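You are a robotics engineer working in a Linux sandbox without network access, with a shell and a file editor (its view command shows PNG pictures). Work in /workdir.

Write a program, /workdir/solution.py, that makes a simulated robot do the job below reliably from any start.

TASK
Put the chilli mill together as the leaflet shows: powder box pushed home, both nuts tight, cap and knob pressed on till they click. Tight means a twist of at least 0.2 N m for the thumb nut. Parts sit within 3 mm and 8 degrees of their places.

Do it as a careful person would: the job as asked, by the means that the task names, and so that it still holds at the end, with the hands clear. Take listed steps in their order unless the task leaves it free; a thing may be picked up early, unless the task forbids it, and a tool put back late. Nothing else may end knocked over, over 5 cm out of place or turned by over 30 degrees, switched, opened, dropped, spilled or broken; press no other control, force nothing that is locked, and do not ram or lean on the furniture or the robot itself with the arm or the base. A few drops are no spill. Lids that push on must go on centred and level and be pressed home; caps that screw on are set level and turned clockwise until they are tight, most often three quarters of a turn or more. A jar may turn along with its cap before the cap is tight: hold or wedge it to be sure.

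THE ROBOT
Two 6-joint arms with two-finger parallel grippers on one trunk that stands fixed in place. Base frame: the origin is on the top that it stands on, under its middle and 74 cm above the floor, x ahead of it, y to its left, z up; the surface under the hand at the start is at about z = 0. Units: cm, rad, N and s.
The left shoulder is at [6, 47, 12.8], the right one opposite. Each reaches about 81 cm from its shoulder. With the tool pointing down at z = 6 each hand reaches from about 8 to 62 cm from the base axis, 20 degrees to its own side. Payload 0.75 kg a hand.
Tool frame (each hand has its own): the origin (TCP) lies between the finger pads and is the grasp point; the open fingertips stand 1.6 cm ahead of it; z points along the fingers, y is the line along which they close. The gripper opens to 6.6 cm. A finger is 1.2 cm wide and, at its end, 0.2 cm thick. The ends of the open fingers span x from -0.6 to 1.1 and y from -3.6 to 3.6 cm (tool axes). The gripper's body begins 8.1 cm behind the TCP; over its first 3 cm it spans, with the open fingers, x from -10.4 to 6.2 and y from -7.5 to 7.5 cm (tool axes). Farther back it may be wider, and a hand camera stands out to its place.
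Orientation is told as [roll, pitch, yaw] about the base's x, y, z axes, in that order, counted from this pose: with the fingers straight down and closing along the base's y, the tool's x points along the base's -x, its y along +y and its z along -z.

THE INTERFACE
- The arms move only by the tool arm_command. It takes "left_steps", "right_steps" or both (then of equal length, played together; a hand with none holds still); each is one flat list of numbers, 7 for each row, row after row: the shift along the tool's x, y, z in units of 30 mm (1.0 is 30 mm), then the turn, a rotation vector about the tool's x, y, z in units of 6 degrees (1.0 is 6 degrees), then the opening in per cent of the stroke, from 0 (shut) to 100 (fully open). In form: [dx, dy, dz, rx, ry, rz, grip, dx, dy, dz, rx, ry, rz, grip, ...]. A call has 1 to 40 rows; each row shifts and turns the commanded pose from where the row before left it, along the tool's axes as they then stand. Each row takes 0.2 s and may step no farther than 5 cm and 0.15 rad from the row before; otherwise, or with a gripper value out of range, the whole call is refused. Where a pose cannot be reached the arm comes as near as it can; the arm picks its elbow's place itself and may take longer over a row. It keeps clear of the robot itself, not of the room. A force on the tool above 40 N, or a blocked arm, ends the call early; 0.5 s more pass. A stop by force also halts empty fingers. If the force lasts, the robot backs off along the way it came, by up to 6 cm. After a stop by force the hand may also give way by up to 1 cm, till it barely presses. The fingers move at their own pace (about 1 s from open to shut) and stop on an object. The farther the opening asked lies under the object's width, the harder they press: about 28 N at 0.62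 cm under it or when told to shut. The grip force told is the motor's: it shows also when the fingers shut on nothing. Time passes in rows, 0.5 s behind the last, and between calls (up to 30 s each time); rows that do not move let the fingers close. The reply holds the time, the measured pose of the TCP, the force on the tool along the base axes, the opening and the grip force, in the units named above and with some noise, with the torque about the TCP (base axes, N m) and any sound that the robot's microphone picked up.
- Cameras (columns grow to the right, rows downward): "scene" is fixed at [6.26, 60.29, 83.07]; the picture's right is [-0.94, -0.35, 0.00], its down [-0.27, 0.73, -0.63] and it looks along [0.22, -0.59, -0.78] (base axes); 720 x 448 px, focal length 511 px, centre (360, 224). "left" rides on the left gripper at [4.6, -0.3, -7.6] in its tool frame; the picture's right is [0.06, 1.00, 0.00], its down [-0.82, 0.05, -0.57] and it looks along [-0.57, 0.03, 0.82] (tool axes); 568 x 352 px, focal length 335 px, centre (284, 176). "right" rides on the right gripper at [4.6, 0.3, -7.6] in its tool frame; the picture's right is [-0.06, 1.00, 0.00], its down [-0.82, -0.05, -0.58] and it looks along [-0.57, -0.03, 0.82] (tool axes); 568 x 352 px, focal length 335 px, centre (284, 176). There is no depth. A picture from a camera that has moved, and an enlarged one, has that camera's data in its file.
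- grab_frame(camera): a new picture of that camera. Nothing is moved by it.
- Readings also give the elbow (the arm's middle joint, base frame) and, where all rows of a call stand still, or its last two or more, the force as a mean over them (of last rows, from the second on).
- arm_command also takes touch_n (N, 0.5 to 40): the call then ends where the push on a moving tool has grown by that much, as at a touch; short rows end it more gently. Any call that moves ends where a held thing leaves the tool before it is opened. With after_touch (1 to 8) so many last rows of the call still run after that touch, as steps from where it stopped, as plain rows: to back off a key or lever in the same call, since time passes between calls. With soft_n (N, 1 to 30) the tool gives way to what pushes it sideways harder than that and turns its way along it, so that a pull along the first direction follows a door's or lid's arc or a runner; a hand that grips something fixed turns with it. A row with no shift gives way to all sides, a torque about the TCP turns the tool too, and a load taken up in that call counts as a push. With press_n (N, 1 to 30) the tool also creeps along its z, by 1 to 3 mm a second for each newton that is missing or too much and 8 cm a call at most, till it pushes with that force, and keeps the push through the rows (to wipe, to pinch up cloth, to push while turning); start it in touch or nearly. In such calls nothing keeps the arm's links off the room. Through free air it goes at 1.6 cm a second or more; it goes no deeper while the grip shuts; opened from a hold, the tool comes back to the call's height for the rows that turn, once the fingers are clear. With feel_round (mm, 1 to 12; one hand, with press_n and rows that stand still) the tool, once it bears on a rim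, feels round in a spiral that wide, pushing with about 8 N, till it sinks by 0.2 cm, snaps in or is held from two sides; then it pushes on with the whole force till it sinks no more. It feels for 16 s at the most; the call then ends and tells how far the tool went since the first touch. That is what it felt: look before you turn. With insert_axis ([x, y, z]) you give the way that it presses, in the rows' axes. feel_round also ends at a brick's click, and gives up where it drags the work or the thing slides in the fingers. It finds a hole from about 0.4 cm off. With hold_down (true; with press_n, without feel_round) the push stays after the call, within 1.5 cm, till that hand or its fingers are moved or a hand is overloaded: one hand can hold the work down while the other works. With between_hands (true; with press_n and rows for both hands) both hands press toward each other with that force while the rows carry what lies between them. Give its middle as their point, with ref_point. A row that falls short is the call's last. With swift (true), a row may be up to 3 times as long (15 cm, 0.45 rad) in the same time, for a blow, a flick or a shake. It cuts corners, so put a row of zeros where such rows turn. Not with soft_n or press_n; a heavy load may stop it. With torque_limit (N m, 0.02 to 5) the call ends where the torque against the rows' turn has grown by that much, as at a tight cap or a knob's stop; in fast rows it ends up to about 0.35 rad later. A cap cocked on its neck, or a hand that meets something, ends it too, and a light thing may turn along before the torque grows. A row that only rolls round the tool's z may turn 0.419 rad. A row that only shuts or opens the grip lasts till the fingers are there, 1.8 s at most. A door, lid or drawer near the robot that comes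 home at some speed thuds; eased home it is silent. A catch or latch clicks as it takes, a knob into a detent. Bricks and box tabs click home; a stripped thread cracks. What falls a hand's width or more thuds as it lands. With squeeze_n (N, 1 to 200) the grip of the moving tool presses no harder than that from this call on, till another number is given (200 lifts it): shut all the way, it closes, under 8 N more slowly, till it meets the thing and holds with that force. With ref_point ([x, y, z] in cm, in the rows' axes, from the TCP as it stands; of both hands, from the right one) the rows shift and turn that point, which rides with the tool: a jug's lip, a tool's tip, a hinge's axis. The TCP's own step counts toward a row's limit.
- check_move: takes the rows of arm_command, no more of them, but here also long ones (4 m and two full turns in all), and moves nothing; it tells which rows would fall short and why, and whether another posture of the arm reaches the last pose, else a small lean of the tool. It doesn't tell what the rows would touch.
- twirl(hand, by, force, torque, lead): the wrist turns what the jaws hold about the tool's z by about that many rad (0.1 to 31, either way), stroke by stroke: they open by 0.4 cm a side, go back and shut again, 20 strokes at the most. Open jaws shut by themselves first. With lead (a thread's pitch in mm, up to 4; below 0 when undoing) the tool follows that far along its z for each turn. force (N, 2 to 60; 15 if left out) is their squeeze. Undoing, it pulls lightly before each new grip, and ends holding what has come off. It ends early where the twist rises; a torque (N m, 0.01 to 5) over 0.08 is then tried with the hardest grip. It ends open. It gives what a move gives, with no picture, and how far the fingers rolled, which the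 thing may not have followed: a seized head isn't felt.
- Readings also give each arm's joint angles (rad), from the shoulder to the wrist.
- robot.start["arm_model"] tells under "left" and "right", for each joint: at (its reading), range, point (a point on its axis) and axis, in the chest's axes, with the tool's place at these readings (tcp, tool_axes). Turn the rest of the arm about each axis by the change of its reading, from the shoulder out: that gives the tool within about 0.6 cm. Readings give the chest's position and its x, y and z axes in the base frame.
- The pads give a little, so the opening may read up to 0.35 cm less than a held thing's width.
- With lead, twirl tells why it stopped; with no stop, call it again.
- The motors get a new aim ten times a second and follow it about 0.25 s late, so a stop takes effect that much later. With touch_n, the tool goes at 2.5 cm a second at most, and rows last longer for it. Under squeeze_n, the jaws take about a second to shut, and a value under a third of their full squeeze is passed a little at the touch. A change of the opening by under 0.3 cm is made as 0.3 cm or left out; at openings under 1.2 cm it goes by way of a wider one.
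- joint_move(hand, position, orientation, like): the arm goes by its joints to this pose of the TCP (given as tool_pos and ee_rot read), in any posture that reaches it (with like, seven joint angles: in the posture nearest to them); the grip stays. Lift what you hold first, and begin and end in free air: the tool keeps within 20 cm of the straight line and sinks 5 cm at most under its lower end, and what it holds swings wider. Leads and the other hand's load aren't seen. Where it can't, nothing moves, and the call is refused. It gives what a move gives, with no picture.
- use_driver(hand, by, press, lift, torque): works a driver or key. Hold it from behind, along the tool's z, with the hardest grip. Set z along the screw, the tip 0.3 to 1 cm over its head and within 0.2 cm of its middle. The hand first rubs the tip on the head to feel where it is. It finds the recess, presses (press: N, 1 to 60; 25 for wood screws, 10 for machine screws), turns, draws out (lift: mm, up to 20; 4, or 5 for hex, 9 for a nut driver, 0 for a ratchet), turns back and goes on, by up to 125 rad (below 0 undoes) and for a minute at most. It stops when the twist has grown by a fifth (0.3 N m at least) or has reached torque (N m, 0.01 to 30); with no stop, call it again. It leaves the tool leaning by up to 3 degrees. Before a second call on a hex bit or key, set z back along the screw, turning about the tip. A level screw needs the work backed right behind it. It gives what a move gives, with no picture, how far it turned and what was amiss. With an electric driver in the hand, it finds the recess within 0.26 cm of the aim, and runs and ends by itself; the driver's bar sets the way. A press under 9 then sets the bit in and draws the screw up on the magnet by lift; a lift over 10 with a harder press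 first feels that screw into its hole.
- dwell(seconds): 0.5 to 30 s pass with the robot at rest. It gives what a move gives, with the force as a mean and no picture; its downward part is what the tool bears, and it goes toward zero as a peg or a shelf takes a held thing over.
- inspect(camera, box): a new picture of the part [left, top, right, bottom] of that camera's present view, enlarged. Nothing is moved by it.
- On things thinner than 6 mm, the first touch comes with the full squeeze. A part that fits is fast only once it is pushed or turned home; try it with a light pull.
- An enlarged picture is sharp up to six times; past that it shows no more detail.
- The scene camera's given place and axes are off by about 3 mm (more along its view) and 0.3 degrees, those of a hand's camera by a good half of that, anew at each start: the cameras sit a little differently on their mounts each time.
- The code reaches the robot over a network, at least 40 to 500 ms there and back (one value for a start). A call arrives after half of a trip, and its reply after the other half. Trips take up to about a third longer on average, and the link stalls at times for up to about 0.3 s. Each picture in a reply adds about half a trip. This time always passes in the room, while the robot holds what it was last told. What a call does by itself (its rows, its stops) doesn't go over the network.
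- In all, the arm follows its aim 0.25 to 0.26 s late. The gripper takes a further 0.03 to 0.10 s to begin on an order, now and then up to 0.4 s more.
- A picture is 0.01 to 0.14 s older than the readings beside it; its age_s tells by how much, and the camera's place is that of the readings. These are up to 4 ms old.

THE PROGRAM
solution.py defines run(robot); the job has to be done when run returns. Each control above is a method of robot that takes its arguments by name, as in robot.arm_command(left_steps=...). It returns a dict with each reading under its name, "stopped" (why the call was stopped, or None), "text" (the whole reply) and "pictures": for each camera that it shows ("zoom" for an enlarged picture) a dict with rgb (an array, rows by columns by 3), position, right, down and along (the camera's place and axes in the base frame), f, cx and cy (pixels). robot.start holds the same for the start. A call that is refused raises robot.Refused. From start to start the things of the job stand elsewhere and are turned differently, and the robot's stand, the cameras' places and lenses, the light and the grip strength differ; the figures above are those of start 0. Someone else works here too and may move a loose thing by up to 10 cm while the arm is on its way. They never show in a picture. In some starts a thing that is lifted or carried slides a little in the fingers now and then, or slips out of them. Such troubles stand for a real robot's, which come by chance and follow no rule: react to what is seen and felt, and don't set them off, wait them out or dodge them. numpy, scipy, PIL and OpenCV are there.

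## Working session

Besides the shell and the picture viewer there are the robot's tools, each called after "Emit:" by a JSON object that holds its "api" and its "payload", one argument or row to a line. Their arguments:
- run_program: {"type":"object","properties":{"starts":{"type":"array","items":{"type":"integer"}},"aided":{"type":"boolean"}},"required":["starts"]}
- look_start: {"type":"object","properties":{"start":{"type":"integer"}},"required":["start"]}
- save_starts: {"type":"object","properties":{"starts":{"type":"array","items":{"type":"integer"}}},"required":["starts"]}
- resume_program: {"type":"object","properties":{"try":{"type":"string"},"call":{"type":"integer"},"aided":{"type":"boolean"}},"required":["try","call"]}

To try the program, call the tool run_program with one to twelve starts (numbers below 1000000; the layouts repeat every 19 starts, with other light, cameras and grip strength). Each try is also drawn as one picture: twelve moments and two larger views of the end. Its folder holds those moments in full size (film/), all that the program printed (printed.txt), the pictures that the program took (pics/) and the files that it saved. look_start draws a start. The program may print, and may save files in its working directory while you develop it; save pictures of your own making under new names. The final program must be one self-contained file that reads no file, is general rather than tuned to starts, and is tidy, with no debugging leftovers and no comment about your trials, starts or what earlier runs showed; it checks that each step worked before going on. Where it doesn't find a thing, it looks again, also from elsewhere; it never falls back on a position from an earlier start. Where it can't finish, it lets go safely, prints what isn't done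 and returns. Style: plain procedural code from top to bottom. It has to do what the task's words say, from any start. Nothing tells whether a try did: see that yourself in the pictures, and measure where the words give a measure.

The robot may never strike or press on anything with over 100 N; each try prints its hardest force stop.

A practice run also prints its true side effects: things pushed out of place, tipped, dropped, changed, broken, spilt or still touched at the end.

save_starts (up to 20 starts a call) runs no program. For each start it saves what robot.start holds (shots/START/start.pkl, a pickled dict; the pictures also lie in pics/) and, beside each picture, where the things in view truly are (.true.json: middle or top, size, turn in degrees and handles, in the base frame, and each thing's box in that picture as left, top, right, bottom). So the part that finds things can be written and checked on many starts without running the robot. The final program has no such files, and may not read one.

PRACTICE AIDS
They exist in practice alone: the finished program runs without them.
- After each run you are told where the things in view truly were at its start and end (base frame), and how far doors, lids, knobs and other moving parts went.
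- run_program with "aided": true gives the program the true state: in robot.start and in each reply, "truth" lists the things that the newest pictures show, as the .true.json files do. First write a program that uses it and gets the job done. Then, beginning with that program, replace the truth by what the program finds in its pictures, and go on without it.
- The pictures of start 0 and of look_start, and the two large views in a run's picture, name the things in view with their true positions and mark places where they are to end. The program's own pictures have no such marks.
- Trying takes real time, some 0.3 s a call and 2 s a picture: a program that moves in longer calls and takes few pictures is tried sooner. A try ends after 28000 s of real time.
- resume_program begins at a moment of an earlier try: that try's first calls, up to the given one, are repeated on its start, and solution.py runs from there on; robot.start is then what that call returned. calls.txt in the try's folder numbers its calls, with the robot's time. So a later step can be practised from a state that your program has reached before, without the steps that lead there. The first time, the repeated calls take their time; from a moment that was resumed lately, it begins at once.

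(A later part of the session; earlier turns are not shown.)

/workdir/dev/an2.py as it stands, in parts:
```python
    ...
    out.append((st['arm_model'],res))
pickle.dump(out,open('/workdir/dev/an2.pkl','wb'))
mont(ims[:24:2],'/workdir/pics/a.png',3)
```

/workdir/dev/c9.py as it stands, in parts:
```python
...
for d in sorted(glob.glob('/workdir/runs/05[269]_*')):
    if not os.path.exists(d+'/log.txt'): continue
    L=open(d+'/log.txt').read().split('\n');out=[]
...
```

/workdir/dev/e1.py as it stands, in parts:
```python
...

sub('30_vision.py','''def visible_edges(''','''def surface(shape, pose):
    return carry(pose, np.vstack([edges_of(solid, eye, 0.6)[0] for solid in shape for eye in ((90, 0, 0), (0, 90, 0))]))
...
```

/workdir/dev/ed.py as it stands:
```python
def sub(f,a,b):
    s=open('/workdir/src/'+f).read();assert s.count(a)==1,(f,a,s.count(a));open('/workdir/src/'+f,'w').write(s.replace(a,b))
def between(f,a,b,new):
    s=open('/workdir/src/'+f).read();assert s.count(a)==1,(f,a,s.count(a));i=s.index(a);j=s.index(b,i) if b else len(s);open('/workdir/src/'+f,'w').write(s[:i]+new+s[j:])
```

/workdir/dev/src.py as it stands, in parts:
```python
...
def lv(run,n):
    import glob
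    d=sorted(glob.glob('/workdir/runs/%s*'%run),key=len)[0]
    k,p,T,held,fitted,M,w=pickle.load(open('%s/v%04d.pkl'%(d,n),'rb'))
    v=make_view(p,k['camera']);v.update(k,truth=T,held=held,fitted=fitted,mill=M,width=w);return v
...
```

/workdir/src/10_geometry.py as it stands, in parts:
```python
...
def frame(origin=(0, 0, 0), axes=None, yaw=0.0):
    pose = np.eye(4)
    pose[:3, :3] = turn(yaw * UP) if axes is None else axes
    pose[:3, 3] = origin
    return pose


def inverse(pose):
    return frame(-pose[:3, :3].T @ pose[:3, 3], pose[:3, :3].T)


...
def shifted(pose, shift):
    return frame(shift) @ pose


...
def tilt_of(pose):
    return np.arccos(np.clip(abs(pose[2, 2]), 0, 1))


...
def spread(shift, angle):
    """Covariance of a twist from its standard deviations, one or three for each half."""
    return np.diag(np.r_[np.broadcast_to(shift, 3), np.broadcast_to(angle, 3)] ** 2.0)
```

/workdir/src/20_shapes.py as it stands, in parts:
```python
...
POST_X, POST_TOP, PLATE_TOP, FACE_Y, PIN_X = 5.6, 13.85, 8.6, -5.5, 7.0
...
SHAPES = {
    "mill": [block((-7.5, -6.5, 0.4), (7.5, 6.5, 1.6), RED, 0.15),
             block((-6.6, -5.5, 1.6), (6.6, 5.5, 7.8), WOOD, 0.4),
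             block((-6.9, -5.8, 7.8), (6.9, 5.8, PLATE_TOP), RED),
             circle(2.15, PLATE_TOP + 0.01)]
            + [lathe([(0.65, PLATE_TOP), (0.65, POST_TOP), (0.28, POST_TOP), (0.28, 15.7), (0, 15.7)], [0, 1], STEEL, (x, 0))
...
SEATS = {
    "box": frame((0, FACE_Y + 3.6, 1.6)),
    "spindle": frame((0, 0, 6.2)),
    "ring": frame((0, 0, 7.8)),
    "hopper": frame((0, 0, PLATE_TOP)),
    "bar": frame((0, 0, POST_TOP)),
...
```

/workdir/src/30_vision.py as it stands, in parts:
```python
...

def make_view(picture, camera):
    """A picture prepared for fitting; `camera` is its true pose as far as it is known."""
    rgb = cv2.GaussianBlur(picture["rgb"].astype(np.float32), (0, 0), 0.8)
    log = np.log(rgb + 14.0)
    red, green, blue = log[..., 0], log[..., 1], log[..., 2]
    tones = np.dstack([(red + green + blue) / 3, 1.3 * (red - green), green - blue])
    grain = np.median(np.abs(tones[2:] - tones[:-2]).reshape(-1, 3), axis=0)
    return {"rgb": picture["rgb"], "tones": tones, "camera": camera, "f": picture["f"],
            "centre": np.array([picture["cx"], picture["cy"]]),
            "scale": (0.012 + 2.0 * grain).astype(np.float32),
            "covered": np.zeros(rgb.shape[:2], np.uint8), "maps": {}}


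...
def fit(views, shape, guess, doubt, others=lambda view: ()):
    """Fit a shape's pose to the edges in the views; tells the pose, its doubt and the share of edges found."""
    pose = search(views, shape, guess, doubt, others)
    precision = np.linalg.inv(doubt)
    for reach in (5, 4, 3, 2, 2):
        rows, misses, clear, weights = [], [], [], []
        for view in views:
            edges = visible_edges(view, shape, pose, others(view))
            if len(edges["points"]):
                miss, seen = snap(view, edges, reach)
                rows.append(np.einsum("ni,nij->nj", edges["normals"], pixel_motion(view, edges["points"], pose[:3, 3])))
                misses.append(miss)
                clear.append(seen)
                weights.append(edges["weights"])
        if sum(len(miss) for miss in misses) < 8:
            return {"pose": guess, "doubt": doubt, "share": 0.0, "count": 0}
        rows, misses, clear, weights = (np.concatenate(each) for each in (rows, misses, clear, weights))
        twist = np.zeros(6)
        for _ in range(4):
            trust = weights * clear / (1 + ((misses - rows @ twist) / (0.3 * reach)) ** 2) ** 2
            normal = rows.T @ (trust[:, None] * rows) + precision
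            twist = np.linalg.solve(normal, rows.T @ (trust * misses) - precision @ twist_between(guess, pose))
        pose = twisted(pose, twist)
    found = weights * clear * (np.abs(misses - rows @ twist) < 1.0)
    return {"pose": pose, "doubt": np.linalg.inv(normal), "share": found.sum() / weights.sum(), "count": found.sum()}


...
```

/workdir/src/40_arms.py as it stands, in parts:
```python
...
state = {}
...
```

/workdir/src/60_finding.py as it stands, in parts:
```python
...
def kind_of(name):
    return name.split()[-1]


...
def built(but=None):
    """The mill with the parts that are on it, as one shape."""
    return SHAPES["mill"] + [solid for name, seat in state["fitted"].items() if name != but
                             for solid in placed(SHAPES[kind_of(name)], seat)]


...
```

```bash
cd /workdir/dev; cat > /tmp/e3.py <<'E'
import sys;sys.path.insert(0,'/workdir/dev')
from ed import *
sub('30_vision.py','''def make_view(picture, camera):
''','''def sharpness(rgb):
    """How steep the picture's boldest edges are, as a share of what a sharp camera shows."""
    grey = rgb.astype(np.float32).mean(2)
    fine, coarse = (np.hypot(cv2.Sobel(soft, -1, 1, 0), cv2.Sobel(soft, -1, 0, 1))
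                    for soft in (cv2.GaussianBlur(grey, (0, 0), sigma) for sigma in (0.6, 2.0)))
    bold = coarse >= np.percentile(coarse, 99)
    return np.clip(np.median(cv2.dilate(fine, np.ones((3, 3)))[bold] / (coarse[bold] + 1e-6)) / 2.55, 0.7, 1.0)


def make_view(picture, camera):
''')
sub('30_vision.py','''            "scale": (0.012 + 2.0 * grain).astype(np.float32),
''','''            "scale": (0.012 + 2.0 * grain).astype(np.float32), "sharpness": sharpness(picture["rgb"]),
''')
sub('30_vision.py','clear.append(seen)','clear.append(seen / view["sharpness"])')
E
python3 /tmp/e3.py; cat > c10.py <<'E'
from src import *
import os,collections
R=collections.defaultdict(list)
order=list(SEATS)
def best(vs,name,seat,B):
    if name=='box': return fit(vs,SHAPES['box'],seat,spread((.05,.5,.02),(.004,.004,.01)),lambda v:[(B,np.eye(4))])
    a,b=(fit(vs,SHAPES[kind_of(name)],seat,d,lambda v:[(B,np.eye(4))]) for d in (spread(.2,.025),spread((.25,.25,.6),(.13,.13,.1))))
    return b if b['share']>a['share']+.1 else a
for d in sorted(glob.glob('/workdir/runs/05[69]_*'))+['/workdir/runs/052_start%d'%s for s in (14,17,3)]:
    done=set();out=[]
    for l in open(d+'/log.txt'):
        w=l.split()
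        if len(w)<4 or w[2]!='meas': continue
        name=' '.join(w[3:5]) if w[3] in('first','second') else w[3];n=int(w[0])
        if name in done or not os.path.exists(d+'/v%04d.pkl'%n) or not os.path.exists(d+'/v%04d.pkl'%(n-1)): continue
        done.add(name);vs=[lv(os.path.basename(d),k) for k in (n-1,n)];F=dict(vs[0]['fitted']);F.pop(name,None)
        seat=SEATS[name]
        if name=='crank': seat=frame(seat[:3,3],yaw=np.radians(float(w[7][1:])))
        if name=='knob': seat=F['crank']@frame((PIN_X,0,.7))
        state['fitted']=dict(F,**{name:seat});an=[]
        for v in vs:
            f=fit([v],built(),v['mill'],spread(.3,.02));v['camera']=inverse(f['pose'])@v['camera']
        t=best(vs,name,seat,built(name))['share'];R[name].append(t)
        nx=order[order.index(name)+1] if name!='knob' else None;fs=0
        if nx and nx!='knob':
            g=best(vs,nx,SEATS[nx],built());fs=g['share'];m=inverse(SEATS[nx])@g['pose']
            ok=np.linalg.norm(m[:2,3])<.27 and abs(m[2,3])<.35 and tilt_of(m)<.1
            R['absent '+nx].append(fs);R['absent and placed '+nx].append(fs*ok)
        if name=='box':
            for dy in (2.,3.5): R['box sought %.1f out'%dy].append(best(vs,'box',shifted(seat,(0,-dy,0)),built('box'))['share'])
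        out.append('%s %.2f'%(name[:3],t))
    print(d[-11:],*out,flush=True)
for k,a in R.items(): print('%-28s'%k,np.percentile(a,[0,50,100]))
E
time python3 c10.py
```

```text
056_start38 box 0.42 spi 0.73 rin 0.77 hop 0.69 bar 0.92 fir 0.79 sec 0.75 spa 0.82 cra 0.75 cap 0.78 kno 0.69
056_start40 box 0.44 spi 0.75 rin 0.71 hop 0.77 bar 0.91 fir 0.79 sec 0.77 spa 0.68 cra 0.74 cap 0.70 kno 0.63
056_start42 box 0.43 spi 0.69 rin 0.63 hop 0.68 bar 0.89 fir 0.75 sec 0.70 spa 0.76 cra 0.61 cap 0.65 kno 0.56
056_start43 box 0.49 spi 0.66 rin 0.69 hop 0.77 bar 0.84 fir 0.76
056_start44 box 0.48 spi 0.78 rin 0.68 hop 0.76 bar 0.87 fir 0.82 sec 0.81 spa 0.83 cra 0.74 cap 0.71 kno 0.66
056_start45 box 0.49 spi 0.69 rin 0.63 hop 0.75 bar 0.86 fir 0.77 sec 0.72 spa 0.80 cra 0.65 cap 0.67 kno 0.61
59_start100 box 0.40
59_start103 box 0.51 spi 0.72 rin 0.65 hop 0.62 bar 0.86 fir 0.74 sec 0.78 spa 0.76 cra 0.65 cap 0.80 kno 0.76
59_start108 box 0.41 spi 0.68 rin 0.72 hop 0.84 bar 0.82 fir 0.92 sec 0.88 spa 0.83 cra 0.78 cap 0.66 kno 0.76
59_start111 box 0.45 spi 0.74 rin 0.72 hop 0.74 bar 0.94 fir 0.79 sec 0.75 spa 0.72 cra 0.62 cap 0.79 kno 0.62
59_start113 box 0.38
052_start14 box 0.42 spi 0.73 rin 0.72 hop 0.75 bar 0.95 fir 0.77 sec 0.87 spa 0.80 cra 0.67 cap 0.74 kno 0.61
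052_start17 box 0.41 spi 0.72 rin 0.76 hop 0.70 bar 0.85 fir 0.77 sec 0.74 spa 0.73 cra 0.68 cap 0.72 kno 0.72
/052_start3 box 0.52 spi 0.74 rin 0.63 hop 0.73 bar 0.92 fir 0.88 sec 0.79 spa 0.83 cra 0.62 cap 0.80 kno 0.75
box                          [0.38 0.44 0.52]
absent spindle               [0.09 0.16 0.24]
absent and placed spindle    [0.  0.1 0.2]
box sought 2.0 out           [0.4  0.5  0.61]
box sought 3.5 out           [0.13 0.21 0.24]
spindle                      [0.66 0.73 0.78]
absent ring                  [0.64 0.7  0.75]
absent and placed ring       [0. 0. 0.]
ring                         [0.63 0.7  0.77]
absent hopper                [0.14 0.19 0.28]
absent and placed hopper     [0.   0.   0.22]
hopper                       [0.62 0.74 0.84]
absent bar                   [0.22 0.38 0.48]
absent and placed bar        [0.   0.   0.22]
bar                          [0.82 0.88 0.95]
absent first nut             [0.23 0.4  0.46]
absent and placed first nut  [0.   0.   0.23]
first nut                    [0.74 0.78 0.92]
absent second nut            [0.29 0.39 0.69]
absent and placed second nut [0. 0. 0.]
second nut                   [0.7  0.77 0.88]
absent spacer                [0.21 0.37 0.44]
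absent and placed spacer     [0.   0.   0.21]
spacer                       [0.68 0.8  0.83]
absent crank                 [0.17 0.2  0.26]
absent and placed crank      [0.   0.18 0.22]
crank                        [0.61 0.67 0.78]
absent cap                   [0.29 0.33 0.45]
absent and placed cap        [0.   0.3  0.36]
cap                          [0.65 0.72 0.8 ]
knob                         [0.56 0.66 0.76]
real	2m11.360s
user	2m16.991s
sys	0m1.199s
```

```bash
cd /workdir && ls && cat build.sh && wc -l src/*.py && grep -n '0\.33\|0\.38\|0\.42\|0\.27\|0\.35' src/*.py | head -50
```

```text
__pycache__
build.sh
dev
pics
runs
shots
solution.py
src
src_049
src_052
src_053
src_057
start0
#!/bin/bash
# usage: build.sh [dev files...]   (no arguments: the clean program)
cd /workdir
cat src/*.py > solution.py
if [ $# -gt 0 ]; then cat dev/hooks.py >> solution.py; for f in "$@"; do cat dev/$f >> solution.py; done; fi
python3 -m py_compile solution.py && wc -l solution.py
    10 src/00_head.py
    86 src/10_geometry.py
   126 src/20_shapes.py
   353 src/30_vision.py
   311 src/40_arms.py
   104 src/50_calib.py
   285 src/60_finding.py
   116 src/65_mill.py
   278 src/70_taking.py
   137 src/75_fitting.py
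   303 src/80_steps.py
    63 src/90_run.py
  2172 total
src/20_shapes.py:65:           + [circle(0.35, 0.71, (x, 0)) for x in (-POST_X, POST_X)],
src/20_shapes.py:72:              lathe([(0.35, 0.68), (0.35, 2.62), (0.27, 2.7), (0, 2.7)], [1], STEEL, (PIN_X, 0))],
src/20_shapes.py:85:    "hopper": {1.22: ([frame((4.0 * side, 0, 4.1), turn([0, 0.27 * side, 0])) for side in (-1, 1)], 0.25, None)},
src/20_shapes.py:86:    "bar": {np.pi / 2: ([frame((0, 0.2, 0.35))], None, 0.7)},
src/40_arms.py:86:        joints += step * min(1.0, 0.35 / np.abs(step).max())
src/60_finding.py:66:    view["white"] = np.median(tones[tones[:, 0] > np.percentile(tones[:, 0], 90) - 0.35], axis=0)
src/60_finding.py:171:        if found["share"] > (0.5 if found["surprise"] > 3 else 0.42) and found["count"] > 20:
src/60_finding.py:200:        if unit(points.mean(0) - view["camera"][:3, 3]) @ mill[:3, 1] < 0.3 or seen.mean() < 0.35:
src/65_mill.py:22:        return work_stretch(mill) + 0.35 * abs(mill[0, 3] - 19) + 5 * max(0, 1.0 - room_for_mill(mill))
src/65_mill.py:34:        shift = (goal[:3, 3] if abs(spin) < 0.35 else np.array([22.0, middle, 0])) - mill[:3, 3]
src/70_taking.py:21:               "grips": [frame(yaw=yaw) @ frame((0, -4.15, 4.8), turn([0.27, 0, 0]) @ FINGERS_DOWN) @ PAD
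src/75_fitting.py:51:    seen = holds(hand, held["width"]) and found["count"] > 11 and found["share"] > (0.27 if found["count"] > 40 else 0.38)
src/75_fitting.py:91:    sink(hand, seat, mouth + 0.15, 0.35, 0.1 if wide >= 0.25 else 0.3, 0.04)
src/75_fitting.py:118:    return inverse(mill_place()) @ found["pose"] if found["share"] > 0.38 else None
src/75_fitting.py:132:            if aside < 0.27 * slack and height < 0.35 * slack and tilt_of(miss) < 0.1 * slack:
src/80_steps.py:10:    "nut": (2.8, [(1.15, 0.25, 0)], 0.35),
src/80_steps.py:26:        sink(hand, seat, STUDS + 0.15, 0.35, 0.3, 0.04)
src/80_steps.py:145:    return found["share"] > 0.33 and (inverse(mill_place()) @ found["pose"])[1, 3] > SEATS["box"][1, 3] - 0.2
src/80_steps.py:172:    while len(twists) < 13 and twists[-1] < 0.35:
src/80_steps.py:216:        if found["share"] > 0.35 and abs(miss) < (0.035 if turns_left > 2 else 0.07 if turns_left else 0.11):
src/80_steps.py:218:        if found["share"] > 0.35 and turns_left:
```

```bash
cd /workdir && cat src/00_head.py src/10_geometry.py src/20_shapes.py src/30_vision.py
```

```text
"""Put the chilli mill together as its leaflet shows.

Things are found by fitting their shapes to the hand cameras' pictures. The mill is drawn to where both hands reach it;
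then one hand fits each part while the other hand's camera watches, and each step is checked before the next."""

import cv2
import numpy as np
from scipy.interpolate import CubicSpline
from scipy.spatial.transform import Rotation

# ---------------------------------------------------------------- geometry

UP = np.array([0.0, 0.0, 1.0])


def turn(vector):
    return Rotation.from_rotvec(vector).as_matrix()


def turn_of(matrix):
    return Rotation.from_matrix(matrix).as_rotvec()


def frame(origin=(0, 0, 0), axes=None, yaw=0.0):
    pose = np.eye(4)
    pose[:3, :3] = turn(yaw * UP) if axes is None else axes
    pose[:3, 3] = origin
    return pose


def inverse(pose):
    return frame(-pose[:3, :3].T @ pose[:3, 3], pose[:3, :3].T)


def carry(pose, points):
    return np.asarray(points, float) @ pose[:3, :3].T + pose[:3, 3]


def shifted(pose, shift):
    return frame(shift) @ pose


def twisted(pose, twist):
    """The pose shifted by twist[:3] and turned about its own origin by twist[3:]."""
    return frame(pose[:3, 3] + twist[:3], turn(twist[3:]) @ pose[:3, :3])


def twist_between(first, second):
    return np.r_[second[:3, 3] - first[:3, 3], turn_of(second[:3, :3] @ first[:3, :3].T)]


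def yaw_of(pose):
    return np.arctan2(pose[1, 0] - pose[0, 1], pose[0, 0] + pose[1, 1])


def tilt_of(pose):
    return np.arccos(np.clip(abs(pose[2, 2]), 0, 1))


def upright(pose):
    return pose[2, 2] > 0.7


def wrap(angle, period=2 * np.pi):
    return (angle + period / 2) % period - period / 2


def heading(angle):
    return np.array([np.cos(angle), np.sin(angle), 0.0])


def unit(vector):
    return vector / (np.linalg.norm(vector, axis=-1, keepdims=True) + 1e-12)


def cross_matrix(v):
    return np.array([[0, -v[2], v[1]], [v[2], 0, -v[0]], [-v[1], v[0], 0]])


def square_up(axes):
    u, _, v = np.linalg.svd(axes)
    return u @ v


def lever(arm):
    """Maps a twist about one point to the same motion told about a point `arm` farther on."""
    matrix = np.eye(6)
    matrix[:3, 3:] = -cross_matrix(arm)
    return matrix


def spread(shift, angle):
    """Covariance of a twist from its standard deviations, one or three for each half."""
    return np.diag(np.r_[np.broadcast_to(shift, 3), np.broadcast_to(angle, 3)] ** 2.0)


# ---------------------------------------------------------------- the parts, in cm, each in its own frame

# Tints: the least step in lightness, redness and yellowness that a material makes against plain ground.
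STEEL = (0, 0, 0)
RED = (0, 0.5, 0)
BRASS = (0, 0, 0.4)
WOOD = (0, 0.2, 0)
BLACK = (-0.4, 0, 0)
CREAM = (0.3, 0, 0)


def block(low, high, tint, weight=1.0, foot=True):
    corners = np.array([low, high], float)
    return {"corners": corners, "place": np.eye(4), "middle": corners.mean(0), "tint": tint, "weight": weight, "foot": foot}


def lathe(profile, rims, tint, at=(0, 0), weight=1.0, smooth=False):
    """A turned solid: (radius, height) points up its outside and down its inside; `rims` are the sharp ones."""
    profile = np.array(profile, float)
    solid = {"profile": profile, "rims": list(rims), "place": frame((*at, 0)), "middle": profile[:, 1].mean() * UP,
             "tint": tint, "weight": weight}
    if smooth:
        outside = profile[:profile[:, 1].argmax() + 1]
        length = np.r_[0, np.cumsum(np.linalg.norm(np.diff(outside, axis=0), axis=1))]
        solid["curve"] = CubicSpline(length, outside)(np.linspace(0, length[-1], 400))
    return solid


def circle(radius, height, at=(0, 0), weight=1.0):
    return lathe([(radius, height)], [0], STEEL, at, weight)


def placed(shape, pose):
    return [dict(solid, place=pose @ solid["place"]) for solid in shape]


POST_X, POST_TOP, PLATE_TOP, FACE_Y, PIN_X = 5.6, 13.85, 8.6, -5.5, 7.0
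TRAY_FLOOR, TRAY_RIM = 0.4, 1.4

SHAPES = {
    "mill": [block((-7.5, -6.5, 0.4), (7.5, 6.5, 1.6), RED, 0.15),
             block((-6.6, -5.5, 1.6), (6.6, 5.5, 7.8), WOOD, 0.4),
             block((-6.9, -5.8, 7.8), (6.9, 5.8, PLATE_TOP), RED),
             circle(2.15, PLATE_TOP + 0.01)]
            + [lathe([(0.65, PLATE_TOP), (0.65, POST_TOP), (0.28, POST_TOP), (0.28, 15.7), (0, 15.7)], [0, 1], STEEL, (x, 0))
               for x in (-POST_X, POST_X)],
    "tray": [block((-14, -15.5, 0.0), (14, 15.5, 1.2), CREAM)],
    "box": [block((-3.6, -3.6, 0), (3.6, 5.8, 0.4), WOOD, 0.0),
            block((-3.6, -3.6, 0), (-3.2, 5.8, 3.5), WOOD),
            block((3.2, -3.6, 0), (3.6, 5.8, 3.5), WOOD),
            block((-3.6, 5.4, 0), (3.6, 5.8, 3.5), WOOD),
            block((-3.6, -3.6, 0), (3.6, -3.15, 3.5), WOOD, 0.3),
            block((-4.2, -4.2, 0), (4.2, -3.55, 3.97), (-0.3, 0.2, 0)),
            *placed([lathe([(0.48, 0), (0.48, 0.8), (0.89, 0.9), (0.89, 1.75), (0.7, 1.95), (0, 1.95)], [3, 4], BRASS)],
                    frame((0, -4.2, 2.05), turn([np.pi / 2, 0, 0])))],
    "spindle": [lathe([(0.4, 0), (0.4, 1.6)], [], STEEL, weight=0.0),
                lathe([(0, 1.6), (1.42, 1.6), (1.3, 2.3), (0.62, 3.7), (0, 3.7)], [1], BLACK),
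                lathe([(0.45, 3.7), (0.45, 10.4), (0, 10.4)], [0, 1], STEEL),
                block((-0.31, -0.31, 10.4), (0.31, 0.31, 12.0), STEEL),
                lathe([(0.29, 12.0), (0.29, 13.3), (0.2, 13.4), (0, 13.4)], [1], STEEL)],
    "ring": [lathe([(2.1, 0), (2.1, 2.1), (1.57, 2.1), (1.6, 0)], [0, 1, 2, 3], BLACK)],
    "hopper": [lathe([(2.5, 0), (2.5, 1.2), (2.95, 1.8), (3.46, 2.4), (3.81, 3.2), (4.05, 4.0), (4.25, 4.8), (4.05, 4.8),
                      (3.6, 3.2), (3.2, 2.4), (2.2, 1.3), (2.2, 0)], [0, 6, 7], BRASS)],
    "bar": [block((-6.7, -1.2, 0), (6.7, 1.2, 0.7), RED), circle(0.49, 0.71)]
           + [circle(0.35, 0.71, (x, 0)) for x in (-POST_X, POST_X)],
    "nut": [lathe([(0.7, 0), (0.7, 0.4), (1.3, 0.4), (1.3, 1.35), (1.25, 1.4), (0.32, 1.4), (0.32, 0)], [2, 3, 5], BRASS)],
    "spacer": [lathe([(0.95, 0), (0.95, 1.95), (0.5, 1.95)], [0, 1], STEEL),
               lathe([(0.5, 1.95), (0.5, 0), (0, 0)], [0], BLACK)],
    "crank": [block((-1.1, -1, 0), (1.1, 1, 1.55), BLACK),
              block((1.1, -1, 0.1), (8.0, 1, 0.68), BLACK),
              block((-0.34, -0.34, 1.55), (0.34, 0.34, 1.56), BLACK, 0.6),
              lathe([(0.35, 0.68), (0.35, 2.62), (0.27, 2.7), (0, 2.7)], [1], STEEL, (PIN_X, 0))],
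    "cap": [lathe([(0.9, 0), (0.9, 0.7), (0.9, 1.3), (0.8, 1.7), (0.5, 1.9), (0, 2.0)], [0], STEEL, smooth=True)],
    "knob": [lathe([(0.93, 0), (0.85, 0.5), (0.91, 1), (1.07, 1.5), (1.25, 2), (1.34, 2.5), (1.23, 3), (0.85, 3.37),
                    (0, 3.5)], [0], WOOD, smooth=True)],
}
SHAPES["stand"] = [block((-2.5, -2.5, -0.4), (2.5, 2.5, 1.6), WOOD)] + SHAPES["spindle"]
SHAPES["burr"] = SHAPES["spindle"][1:2]

# How a part may lie after a fall: its roll about its own x, and for each such roll the places to pinch it and its widths
# there, along that x and across it, where the fingers can take it so.
TUMBLES = {
    "spindle": {1.67: ([frame((0, 0, z)) for z in (7.5, 5.2, 9.7)], 0.9, None)},
    "ring": {np.pi / 2: ([frame((0, 0, 1.05))], 4.2, 2.1)},
    "hopper": {1.22: ([frame((4.0 * side, 0, 4.1), turn([0, 0.27 * side, 0])) for side in (-1, 1)], 0.25, None)},
    "bar": {np.pi / 2: ([frame((0, 0.2, 0.35))], None, 0.7)},
    "nut": {np.pi / 2: ([frame((0, 0, 0.9))], 2.6, 1.4), np.pi: ([frame((0, 0, 0.6))], 2.6, None)},
    "spacer": {np.pi / 2: ([frame((0, 0, 1.0))], 1.9, 1.95)},
    "crank": {np.pi / 2: ([frame((PIN_X, 0, 1.8))], 0.7, None), -np.pi / 2: ([frame((PIN_X, 0, 1.8))], 0.7, None),
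              np.pi: ([frame((0, 0, 0.6))], None, 2.0)},
    "cap": {np.pi / 2: ([frame((0, 0, 0.9))], 1.8, 2.0)},
    "knob": {1.41: ([frame((0, 0, 2.4))], 2.65, 3.5)},
}

# Paints: bounds on lightness, redness and yellowness, counted from the tray's, and the share of a part that has them.
RED_PAINT = ((-9, 0.45, -0.2), (9, 9, 0.3), 0.4)
BRASS_PAINT = ((-9, 0.05, 0.45), (9, 0.8, 9), 0.5)
WOOD_PAINT = ((-9, 0.12, 0.08), (9, 0.45, 0.45), 0.6)
PAINTS = {
    "mill": RED_PAINT, "bar": RED_PAINT, "hopper": BRASS_PAINT, "nut": BRASS_PAINT,
    "box": WOOD_PAINT, "stand": WOOD_PAINT, "knob": WOOD_PAINT,
    "tray": ((-0.6, -0.1, -0.1), (0.6, 0.1, 0.1), 0.5),
    "spindle": ((-9, -0.14, -0.2), (9, 0.14, 0.12), 0.4),
    "burr": ((-9, -0.14, -0.2), (-0.3, 0.14, 0.12), 0.5),
    "ring": ((-1.4, -0.14, -0.2), (-0.3, 0.08, 0.03), 0.6),
    "spacer": ((-0.45, -0.1, -0.08), (0.6, 0.08, 0.08), 0.5),
    "crank": ((-9, -0.14, -0.2), (-0.65, 0.12, 0.1), 0.6),
    "cap": ((-0.2, -0.18, -0.3), (9, 0.03, -0.055), 0.07),
}

# Where each part belongs, in the mill's frame: its front is -y and the crank points to the back.
SEATS = {
    "box": frame((0, FACE_Y + 3.6, 1.6)),
    "spindle": frame((0, 0, 6.2)),
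    "ring": frame((0, 0, 7.8)),
    "hopper": frame((0, 0, PLATE_TOP)),
    "bar": frame((0, 0, POST_TOP)),
    "first nut": frame((-POST_X, 0, POST_TOP + 0.7)),
    "second nut": frame((POST_X, 0, POST_TOP + 0.7)),
    "spacer": frame((0, 0, POST_TOP + 0.7)),
    "crank": frame((0, 0, 16.6), yaw=np.pi / 2),
    "cap": frame((0, 0, 18.15)),
    "knob": frame((0, PIN_X, 17.3)),
}


# ---------------------------------------------------------------- fitting shapes to pictures

def sharpness(rgb):
    """How steep the picture's boldest edges are, as a share of what a sharp camera shows."""
    grey = rgb.astype(np.float32).mean(2)
    fine, coarse = (np.hypot(cv2.Sobel(soft, -1, 1, 0), cv2.Sobel(soft, -1, 0, 1))
                    for soft in (cv2.GaussianBlur(grey, (0, 0), sigma) for sigma in (0.6, 2.0)))
    bold = coarse >= np.percentile(coarse, 99)
    return np.clip(np.median(cv2.dilate(fine, np.ones((3, 3)))[bold] / (coarse[bold] + 1e-6)) / 2.55, 0.7, 1.0)


def make_view(picture, camera):
    """A picture prepared for fitting; `camera` is its true pose as far as it is known."""
    rgb = cv2.GaussianBlur(picture["rgb"].astype(np.float32), (0, 0), 0.8)
    log = np.log(rgb + 14.0)
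    red, green, blue = log[..., 0], log[..., 1], log[..., 2]
    tones = np.dstack([(red + green + blue) / 3, 1.3 * (red - green), green - blue])
    grain = np.median(np.abs(tones[2:] - tones[:-2]).reshape(-1, 3), axis=0)
    return {"rgb": picture["rgb"], "tones": tones, "camera": camera, "f": picture["f"],
            "centre": np.array([picture["cx"], picture["cy"]]),
            "scale": (0.012 + 2.0 * grain).astype(np.float32), "sharpness": sharpness(picture["rgb"]),
            "covered": np.zeros(rgb.shape[:2], np.uint8), "maps": {}}


def project(view, points):
    seen = carry(inverse(view["camera"]), points)
    return view["centre"] + view["f"] * seen[..., :2] / np.maximum(seen[..., 2:], 0.5)


def rays(view, pixels):
    flat = (np.asarray(pixels, float) - view["centre"]) / view["f"]
    return unit(np.concatenate([flat, np.ones(flat.shape[:-1] + (1,))], -1) @ view["camera"][:3, :3].T)


def on_level(view, pixels, height):
    eye, ray = view["camera"][:3, 3], rays(view, pixels)
    return eye + ray * (height - eye[2]) / np.minimum(ray[..., 2:], -0.02)


def sample(image, pixels):
    at = (pixels - 0.5).astype(np.float32)
    return cv2.remap(image, at[..., 0], at[..., 1], cv2.INTER_LINEAR, borderMode=cv2.BORDER_REPLICATE)


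def in_sight(view, pixels, margin=3):
    height, width = view["covered"].shape
    inside = np.all((pixels > margin) & (pixels < [width - margin, height - margin]), axis=-1)
    at = np.clip(pixels, 0, [width - 1, height - 1]).astype(int)
    return inside & (view["covered"][at[..., 1], at[..., 0]] == 0)


def first_hit(solids, origin, directions):
    """For each ray from `origin`: how far it gets, and the index of the solid that stops it."""
    far = np.full(len(directions), np.inf)
    which = np.full(len(directions), -1)
    with np.errstate(all="ignore"):
        for index, solid in enumerate(solids):
            eye, ways = carry(inverse(solid["place"]), origin), directions @ solid["place"][:3, :3]
            if "corners" in solid:
                a, b = (solid["corners"][0] - eye) / ways, (solid["corners"][1] - eye) / ways
                enter, leave = np.minimum(a, b).max(1), np.maximum(a, b).min(1)
                reach = np.where((leave > enter) & (enter > 0), enter, np.inf)
            elif len(solid["profile"]) > 1:
                (r0, z0), (r1, z1) = solid["profile"][:-1].T[:, :, None], solid["profile"][1:].T[:, :, None]
                t = (z0 - eye[2]) / ways[:, 2]
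                radius = np.hypot(eye[0] + t * ways[:, 0], eye[1] + t * ways[:, 1])
                flat = (z0 == z1) & (t > 0) & (radius > np.minimum(r0, r1)) & (radius < np.maximum(r0, r1))
                reach = np.where(flat, t, np.inf).min(0)
                slope = (r1 - r0) / (z1 - z0)
                here, growth = r0 + slope * (eye[2] - z0), slope * ways[:, 2]
                a = ways[:, 0] ** 2 + ways[:, 1] ** 2 - growth ** 2
                b = ways[:, :2] @ eye[:2] - here * growth
                root = np.sqrt(b * b - a * (eye[:2] @ eye[:2] - here ** 2))
                for t in ((-b - root) / a, (-b + root) / a):
                    z = eye[2] + t * ways[:, 2]
                    wall = (t > 0) & (z > np.minimum(z0, z1)) & (z < np.maximum(z0, z1))
                    reach = np.minimum(reach, np.where(wall, t, np.inf).min(0))
            else:
                continue
            which = np.where(reach < far, index, which)
            far = np.minimum(far, reach)
    return far, which


def edges_of(solid, eye, step):
    """Points on a solid's sharp edges and on its outline as seen from `eye`, with their tangents."""
    points, tangents = [np.zeros((0, 3))], [np.zeros((0, 3))]
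    eye = carry(inverse(solid["place"]), eye)

    def line(a, b):
        count = max(1, int(round(np.linalg.norm(b - a) / step)))
        points.append(a + (np.arange(count)[:, None] + 0.5) / count * (b - a))
        tangents.append(np.tile(unit(b - a), (count, 1)))

    if "corners" in solid:
        corners = solid["corners"]
        for axis in range(3):
            for u, v in ((0, 0), (0, 1), (1, 0), (1, 1)):
                pick = np.roll([0, u, v], axis)
                a = corners[pick, [0, 1, 2]]
                b = a.copy()
                b[axis] = corners[1, axis]
                if solid["foot"] or axis == 2 or pick[2] == 1:
                    line(a, b)
    else:
        for radius, z in solid["profile"][solid["rims"]]:
            angles = np.linspace(0, 2 * np.pi, max(12, int(2 * np.pi * radius / step)), endpoint=False)
            out = np.stack([np.cos(angles), np.sin(angles), 0 * angles], 1)
            points.append(radius * out + z * UP)
            tangents.append(np.cross(UP, out))
        distance, bearing = np.hypot(eye[0], eye[1]) + 1e-9, np.arctan2(eye[1], eye[0])
        curve = solid.get("curve", solid["profile"])
        low, high = curve[:-1], curve[1:]
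        rise = np.maximum(high[:, 1] - low[:, 1], 1e-9)
        cosine = (low[:, 0] + (high[:, 0] - low[:, 0]) / rise * (eye[2] - low[:, 1])) / distance
        shown = (rise > 1e-6) & (np.abs(cosine) < 1)
        for side in (-1, 1):
            angles = bearing + side * np.arccos(cosine[shown])
            out = np.stack([np.cos(angles), np.sin(angles), 0 * angles], 1)
            ends = [end[shown, :1] * out + end[shown, 1:] * UP for end in (low, high)]
            if "curve" in solid:
                way = np.cumsum(np.linalg.norm(np.diff(ends[0], axis=0, prepend=ends[0][:1]), axis=1))
                spaced = np.unique(way // step, return_index=True)[1]
                points.append(ends[0][spaced])
                tangents.append(unit(np.cross(np.cross(np.cross(UP, out), ends[1] - ends[0]), ends[0] - eye))[spaced])
            else:
                for a, b in zip(*ends):
                    line(a, b)
    return carry(solid["place"], np.vstack(points)), np.vstack(tangents) @ solid["place"][:3, :3].T


def surface(shape, pose):
    return carry(pose, np.vstack([edges_of(solid, eye, 0.6)[0] for solid in shape for eye in ((90, 0, 0), (0, 90, 0))]))


def visible_edges(view, shape, pose, others=(), gap=6.0, framed=True):
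    """The shape's edge points that the view should show, some `gap` pixels apart."""
    eye = view["camera"][:3, 3]
    near = carry(inverse(pose), eye)
    points, tangents, weights = [], [], []
    for solid in shape:
        if solid["weight"] > 0:
            p, t = edges_of(solid, near, gap * np.linalg.norm(near - carry(solid["place"], solid["middle"])) / view["f"])
            points.append(p)
            tangents.append(t)
            weights.append(np.full(len(p), solid["weight"]))
    points, tangents, weights = carry(pose, np.vstack(points)), np.vstack(tangents) @ pose[:3, :3].T, np.concatenate(weights)
    pixels = project(view, points)
    along = project(view, points + 0.01 * tangents) - pixels
    distance = np.linalg.norm(points - eye, axis=1)
    weights = weights * np.clip(np.linalg.norm(along, axis=1) * distance / (0.01 * view["f"]), 0, 1)
    keep = (in_sight(view, pixels) | (not framed)) & ((points - eye) @ view["camera"][:3, 2] > 2.0)
    points, pixels, distance, weights = points[keep], pixels[keep], distance[keep], weights[keep]
    normals = unit(along[keep])[:, ::-1] * [1, -1]
    sides = [rays(view, pixels + side * normals) for side in (-1.2, 1.2)]
    far, which = zip(*[first_hit(shape, near, way @ pose[:3, :3]) for way in sides])
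    keep = np.maximum(*far) > distance - 0.15 - 5 * distance / view["f"]
    for other, place in others:
        for way in sides:
            keep &= first_hit(other, carry(inverse(place), eye), way @ place[:3, :3])[0] > distance - 0.3
    tints = np.array([solid["tint"] for solid in shape] + [STEEL], float)
    contrast = tints[which[1]] - tints[which[0]]
    weights = weights * np.where((which[0] == which[1]) & np.isclose(far[0], far[1], atol=0.5), 0.6, 1.0)
    return {"points": points[keep], "pixels": pixels[keep], "normals": normals[keep],
            "weights": weights[keep], "contrast": contrast[keep]}


def pixel_motion(view, points, origin):
    """How each point's pixel moves with a twist about `origin`."""
    axes = view["camera"][:3, :3]
    seen = (points - view["camera"][:3, 3]) @ axes
    flat, scale = seen[:, :2] / seen[:, 2:], view["f"] / seen[:, 2]
    by_shift = (axes.T[None, :2] - flat[:, :, None] * axes[:, 2]) * scale[:, None, None]
    return np.concatenate([by_shift, np.cross((points - origin)[:, None], by_shift)], 2)


def edge_maps(view, blur):
    """Edge strength for eight directions, and each tone's slope, both widened by `blur` pixels."""
    if blur not in view["maps"]:
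        shrink = max(1, blur // 2)
        tones = view["tones"] / view["scale"]
        tones = cv2.resize(tones, None, fx=1 / min(shrink, 2), fy=1 / min(shrink, 2), interpolation=cv2.INTER_AREA)
        gx, gy = cv2.Sobel(tones, -1, 1, 0, scale=0.25), cv2.Sobel(tones, -1, 0, 1, scale=0.25)
        xx, xy, yy = (gx * gx).sum(2), (gx * gy).sum(2), (gy * gy).sum(2)
        free = cv2.resize(view["covered"], xx.shape[::-1], interpolation=cv2.INTER_NEAREST) == 0
        size = (view["covered"].shape[1] // shrink, view["covered"].shape[0] // shrink)
        strength = []
        for angle in np.arange(8) * np.pi / 8:
            c, s = float(np.cos(angle)), float(np.sin(angle))
            power = np.maximum((c * c - 3 * s * s) * xx + 8 * c * s * xy + (s * s - 3 * c * c) * yy, 0)
            layer = cv2.resize(free * power / (power + 6), size, interpolation=cv2.INTER_AREA)
            layer = cv2.GaussianBlur(layer, (0, 0), 0.6 * blur / shrink)
            strength.append((layer - cv2.GaussianBlur(layer, (0, 0), 2.5 * blur / shrink + 2)) * (0.8 + 0.4 * blur))
        soft = cv2.GaussianBlur(cv2.resize(view["tones"], size, interpolation=cv2.INTER_AREA), (0, 0), 0.7 * blur / shrink)
        slopes = [cv2.Sobel(soft, -1, dx, 1 - dx, scale=0.3 * blur / shrink) for dx in (1, 0)]
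        view["maps"][blur] = (np.array(strength), slopes, shrink)
    return view["maps"][blur]


def match(view, edges, pixels, blur):
    """How well the edges fit the picture if they lie at `pixels` (one row per trial)."""
    strength, slopes, shrink = edge_maps(view, blur)
    column = np.clip((pixels[..., 0] / shrink).astype(int), 0, strength.shape[2] - 1)
    row = np.clip((pixels[..., 1] / shrink).astype(int), 0, strength.shape[1] - 1)
    normals = edges["normals"]
    direction = np.round(np.arctan2(normals[:, 1], normals[:, 0]) * 8 / np.pi).astype(int) % 8
    score = np.minimum(strength[direction, row, column], 1.0)
    for tone in range(3):
        told = np.flatnonzero(edges["contrast"][:, tone])
        at = row[:, told], column[:, told], tone
        step = slopes[0][at] * normals[told, 0] + slopes[1][at] * normals[told, 1]
        score[:, told] += np.clip(step / edges["contrast"][told, tone], -0.5, 1.0)
    return np.where(in_sight(view, pixels), score, 0.15) @ edges["weights"] / (edges["weights"].sum() + 1e-9)


def search(views, shape, pose, doubt, others):
    """The best pose within the doubt, by drawing ever narrower clouds of trials."""
    random = np.random.default_rng(0)
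    guess, cloud, precision = pose, doubt, np.linalg.inv(doubt)
    for stage in range(9):
        if stage % 3 == 0:
            shown = [(view, visible_edges(view, shape, pose, others(view), gap=9.0)) for view in views]
            shown = [(view, {key: value[::len(value) // 220 + 1] for key, value in edges.items()}, pose)
                     for view, edges in shown if len(edges["points"]) >= 8]
        twists = random.normal(size=(2500 if stage == 0 else 700, 6)) @ np.linalg.cholesky(cloud).T * 1.2
        away = twists + twist_between(guess, pose)
        score, widest = -0.006 * np.einsum("ni,ij,nj->n", away, precision, away), 0.0
        for view, edges, then in shown:
            points = carry(pose @ inverse(then), edges["points"])
            motion = pixel_motion(view, points, pose[:3, 3])
            sway = np.sqrt(np.einsum("nij,jk,nik->", motion, cloud, motion) / len(motion))
            moved = pose[:3, 3] + twists[:, None, :3] + (points - pose[:3, 3]) @ turn(twists[:, 3:]).transpose(0, 2, 1)
            score += match(view, edges, project(view, moved), 8 if sway > 22 else 4 if sway > 7 else 2) / len(shown)
            widest = max(widest, sway)
        if widest < 1.2:
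            break
        best = twists[np.argsort(-score)[:20]]
        share = np.linspace(2, 0.2, 20)[:, None] / 22
        mean = (share * best).sum(0)
        cloud = 0.9 * (best - mean).T @ (share * (best - mean)) + 0.08 * cloud
        pose = twisted(pose, mean)
    return pose


def snap(view, edges, reach):
    """For each edge point: how far along its normal the picture's edge lies, and how clear it is."""
    offsets = np.arange(-reach - 1.5, reach + 1.6, 0.5)
    normals = edges["normals"]
    lines = edges["pixels"][:, None] + offsets[:, None] * normals[:, None]
    across = normals[:, None, ::-1] * [1, -1]
    profile = sum(sample(view["tones"], lines + side * across) for side in (-2.0, 0.0, 2.0)) / 3
    step = (profile[:, 4:] - profile[:, :-4]) / view["scale"]
    size = np.linalg.norm(step, axis=2)
    offsets = offsets[2:-2]
    agrees = np.einsum("nkt,nt->nk", step, unit(edges["contrast"])) / (size + 1e-6)
    clear = size ** 2 / (size ** 2 + 5.0) * np.where(agrees < -0.3, 0.3, 1.0)
    peak = (size[:, 1:-1] >= size[:, 2:]) & (size[:, 1:-1] > size[:, :-2])
    merit = peak * (clear * (1 + 0.1 * np.log1p(size)) * np.exp(-0.8 * (offsets / reach) ** 2))[:, 1:-1]
    each, best = np.arange(len(size)), merit.argmax(1) + 1
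    a, b, c = size[each, best - 1], size[each, best], size[each, best + 1]
    return offsets[best] + 0.25 * (a - c) / np.minimum(a - 2 * b + c, -1e-6), clear[each, best] * (merit.max(1) > 0)


def fit(views, shape, guess, doubt, others=lambda view: ()):
    """Fit a shape's pose to the edges in the views; tells the pose, its doubt and the share of edges found."""
    pose = search(views, shape, guess, doubt, others)
    precision = np.linalg.inv(doubt)
    for reach in (5, 4, 3, 2, 2):
        rows, misses, clear, weights = [], [], [], []
        for view in views:
            edges = visible_edges(view, shape, pose, others(view))
            if len(edges["points"]):
                miss, seen = snap(view, edges, reach)
                rows.append(np.einsum("ni,nij->nj", edges["normals"], pixel_motion(view, edges["points"], pose[:3, 3])))
                misses.append(miss)
                clear.append(seen / view["sharpness"])
                weights.append(edges["weights"])
        if sum(len(miss) for miss in misses) < 8:
            return {"pose": guess, "doubt": doubt, "share": 0.0, "count": 0}
        rows, misses, clear, weights = (np.concatenate(each) for each in (rows, misses, clear, weights))
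        twist = np.zeros(6)
        for _ in range(4):
            trust = weights * clear / (1 + ((misses - rows @ twist) / (0.3 * reach)) ** 2) ** 2
            normal = rows.T @ (trust[:, None] * rows) + precision
            twist = np.linalg.solve(normal, rows.T @ (trust * misses) - precision @ twist_between(guess, pose))
        pose = twisted(pose, twist)
    found = weights * clear * (np.abs(misses - rows @ twist) < 1.0)
    return {"pose": pose, "doubt": np.linalg.inv(normal), "share": found.sum() / weights.sum(), "count": found.sum()}


def painted(view, paint):
    """The pixels whose tones, counted from the tray's, lie within the paint's bounds."""
    tones = view["tones"] - view["white"]
    return np.all((tones > paint[0]) & (tones < paint[1]), axis=2) & (view["covered"] == 0)


def scan(view, shape, paint, stance, yaws, allowed, count):
    """The likeliest poses of a shape, turned from its stance by one of the yaws, wherever it is allowed."""
    outline = carry(stance, np.vstack([edges_of(solid, 30 * np.ones(3), 0.5)[0] for solid in shape]))
    middle, size = (outline.min(0) + outline.max(0)) / 2, np.ptp(outline[:, :2], axis=0).min()
    across = size * view["f"] / (view["camera"][2, 3] - middle[2])
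    blur = 8 if across > 75 else 4 if across > 26 else 2
    height, width = view["covered"].shape
    pixels = np.mgrid[4:width:blur, 4:height:blur].reshape(2, -1).T
    share = cv2.blur(painted(view, paint).astype(np.float32), (int(across) + 1,) * 2)[pixels[:, 1], pixels[:, 0]]
    spots = on_level(view, pixels, middle[2])
    keep = allowed(spots) & (share > 0.3 * paint[2])
    spots, cells = spots[keep], (pixels[keep] // 120) @ [1, 10]
    trials = []
    for cell in np.unique(cells):
        here = spots[cells == cell]
        centre = np.median(here, axis=0)
        for yaw in yaws:
            pose = frame(centre, yaw=yaw) @ frame(-middle) @ stance
            edges = visible_edges(view, shape, pose, gap=blur + 2.0, framed=False)
            edges = {key: value[::len(edges["points"]) // 90 + 1] for key, value in edges.items()}
            score = match(view, edges, project(view, edges["points"] + (here - centre)[:, None]), blur)
            trials += [(score[at], here[at], yaw, shifted(pose, here[at] - centre)) for at in np.argsort(-score)[:30]]
    best = []
    for trial in sorted(trials, key=lambda trial: -trial[0]):
        if len(best) < count and all(np.linalg.norm(trial[1] - kept[1]) > size / 2 or abs(wrap(trial[2] - kept[2])) > 0.6
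                                     for kept in best):
            best.append(trial)
    return [trial[3] for trial in best]


def paint_share(view, shape, paint, pose):
    """How much of the shape's face in the view has its paint, as a share of what it should."""
    outline = visible_edges(view, shape, pose, framed=False)["pixels"]
    if not len(outline):
        return 0.0
    pixels = np.stack(np.meshgrid(*np.linspace(outline.min(0), outline.max(0), 32).T), -1).reshape(-1, 2)
    pixels = pixels[in_sight(view, pixels)]
    inside = first_hit(shape, carry(inverse(pose), view["camera"][:3, 3]), rays(view, pixels) @ pose[:3, :3])[1] >= 0
    column, row = pixels[inside].astype(int).T
    return min(1.0, (painted(view, paint)[row, column].sum() + 1) / (paint[2] * inside.sum() + 1))


def bare_round(view, middles):
    """For each place of a small thing, the share of the ground round it that is of one tone."""
    ring = np.array([radius * heading(angle + radius) for radius in (1.4, 1.8, 2.2) for angle in np.arange(16) * np.pi / 8])
    pixels = project(view, middles[:, None] + ring)
    at = np.clip(pixels, 0, np.array(view["covered"].shape[::-1]) - 1).astype(int)
    tones = view["tones"][at[..., 1], at[..., 0]]
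    alike = np.all(np.abs(tones - np.median(tones, axis=1, keepdims=True)) < (0.6, 0.06, 0.06), axis=2)
    return (alike & in_sight(view, pixels)).mean(1)


def likeness(view, shape, pose, others=()):
    edges = visible_edges(view, shape, pose, others, gap=3.0, framed=False)
    return match(view, edges, edges["pixels"][None], 2)[0] if len(edges["points"]) else 0.0
```

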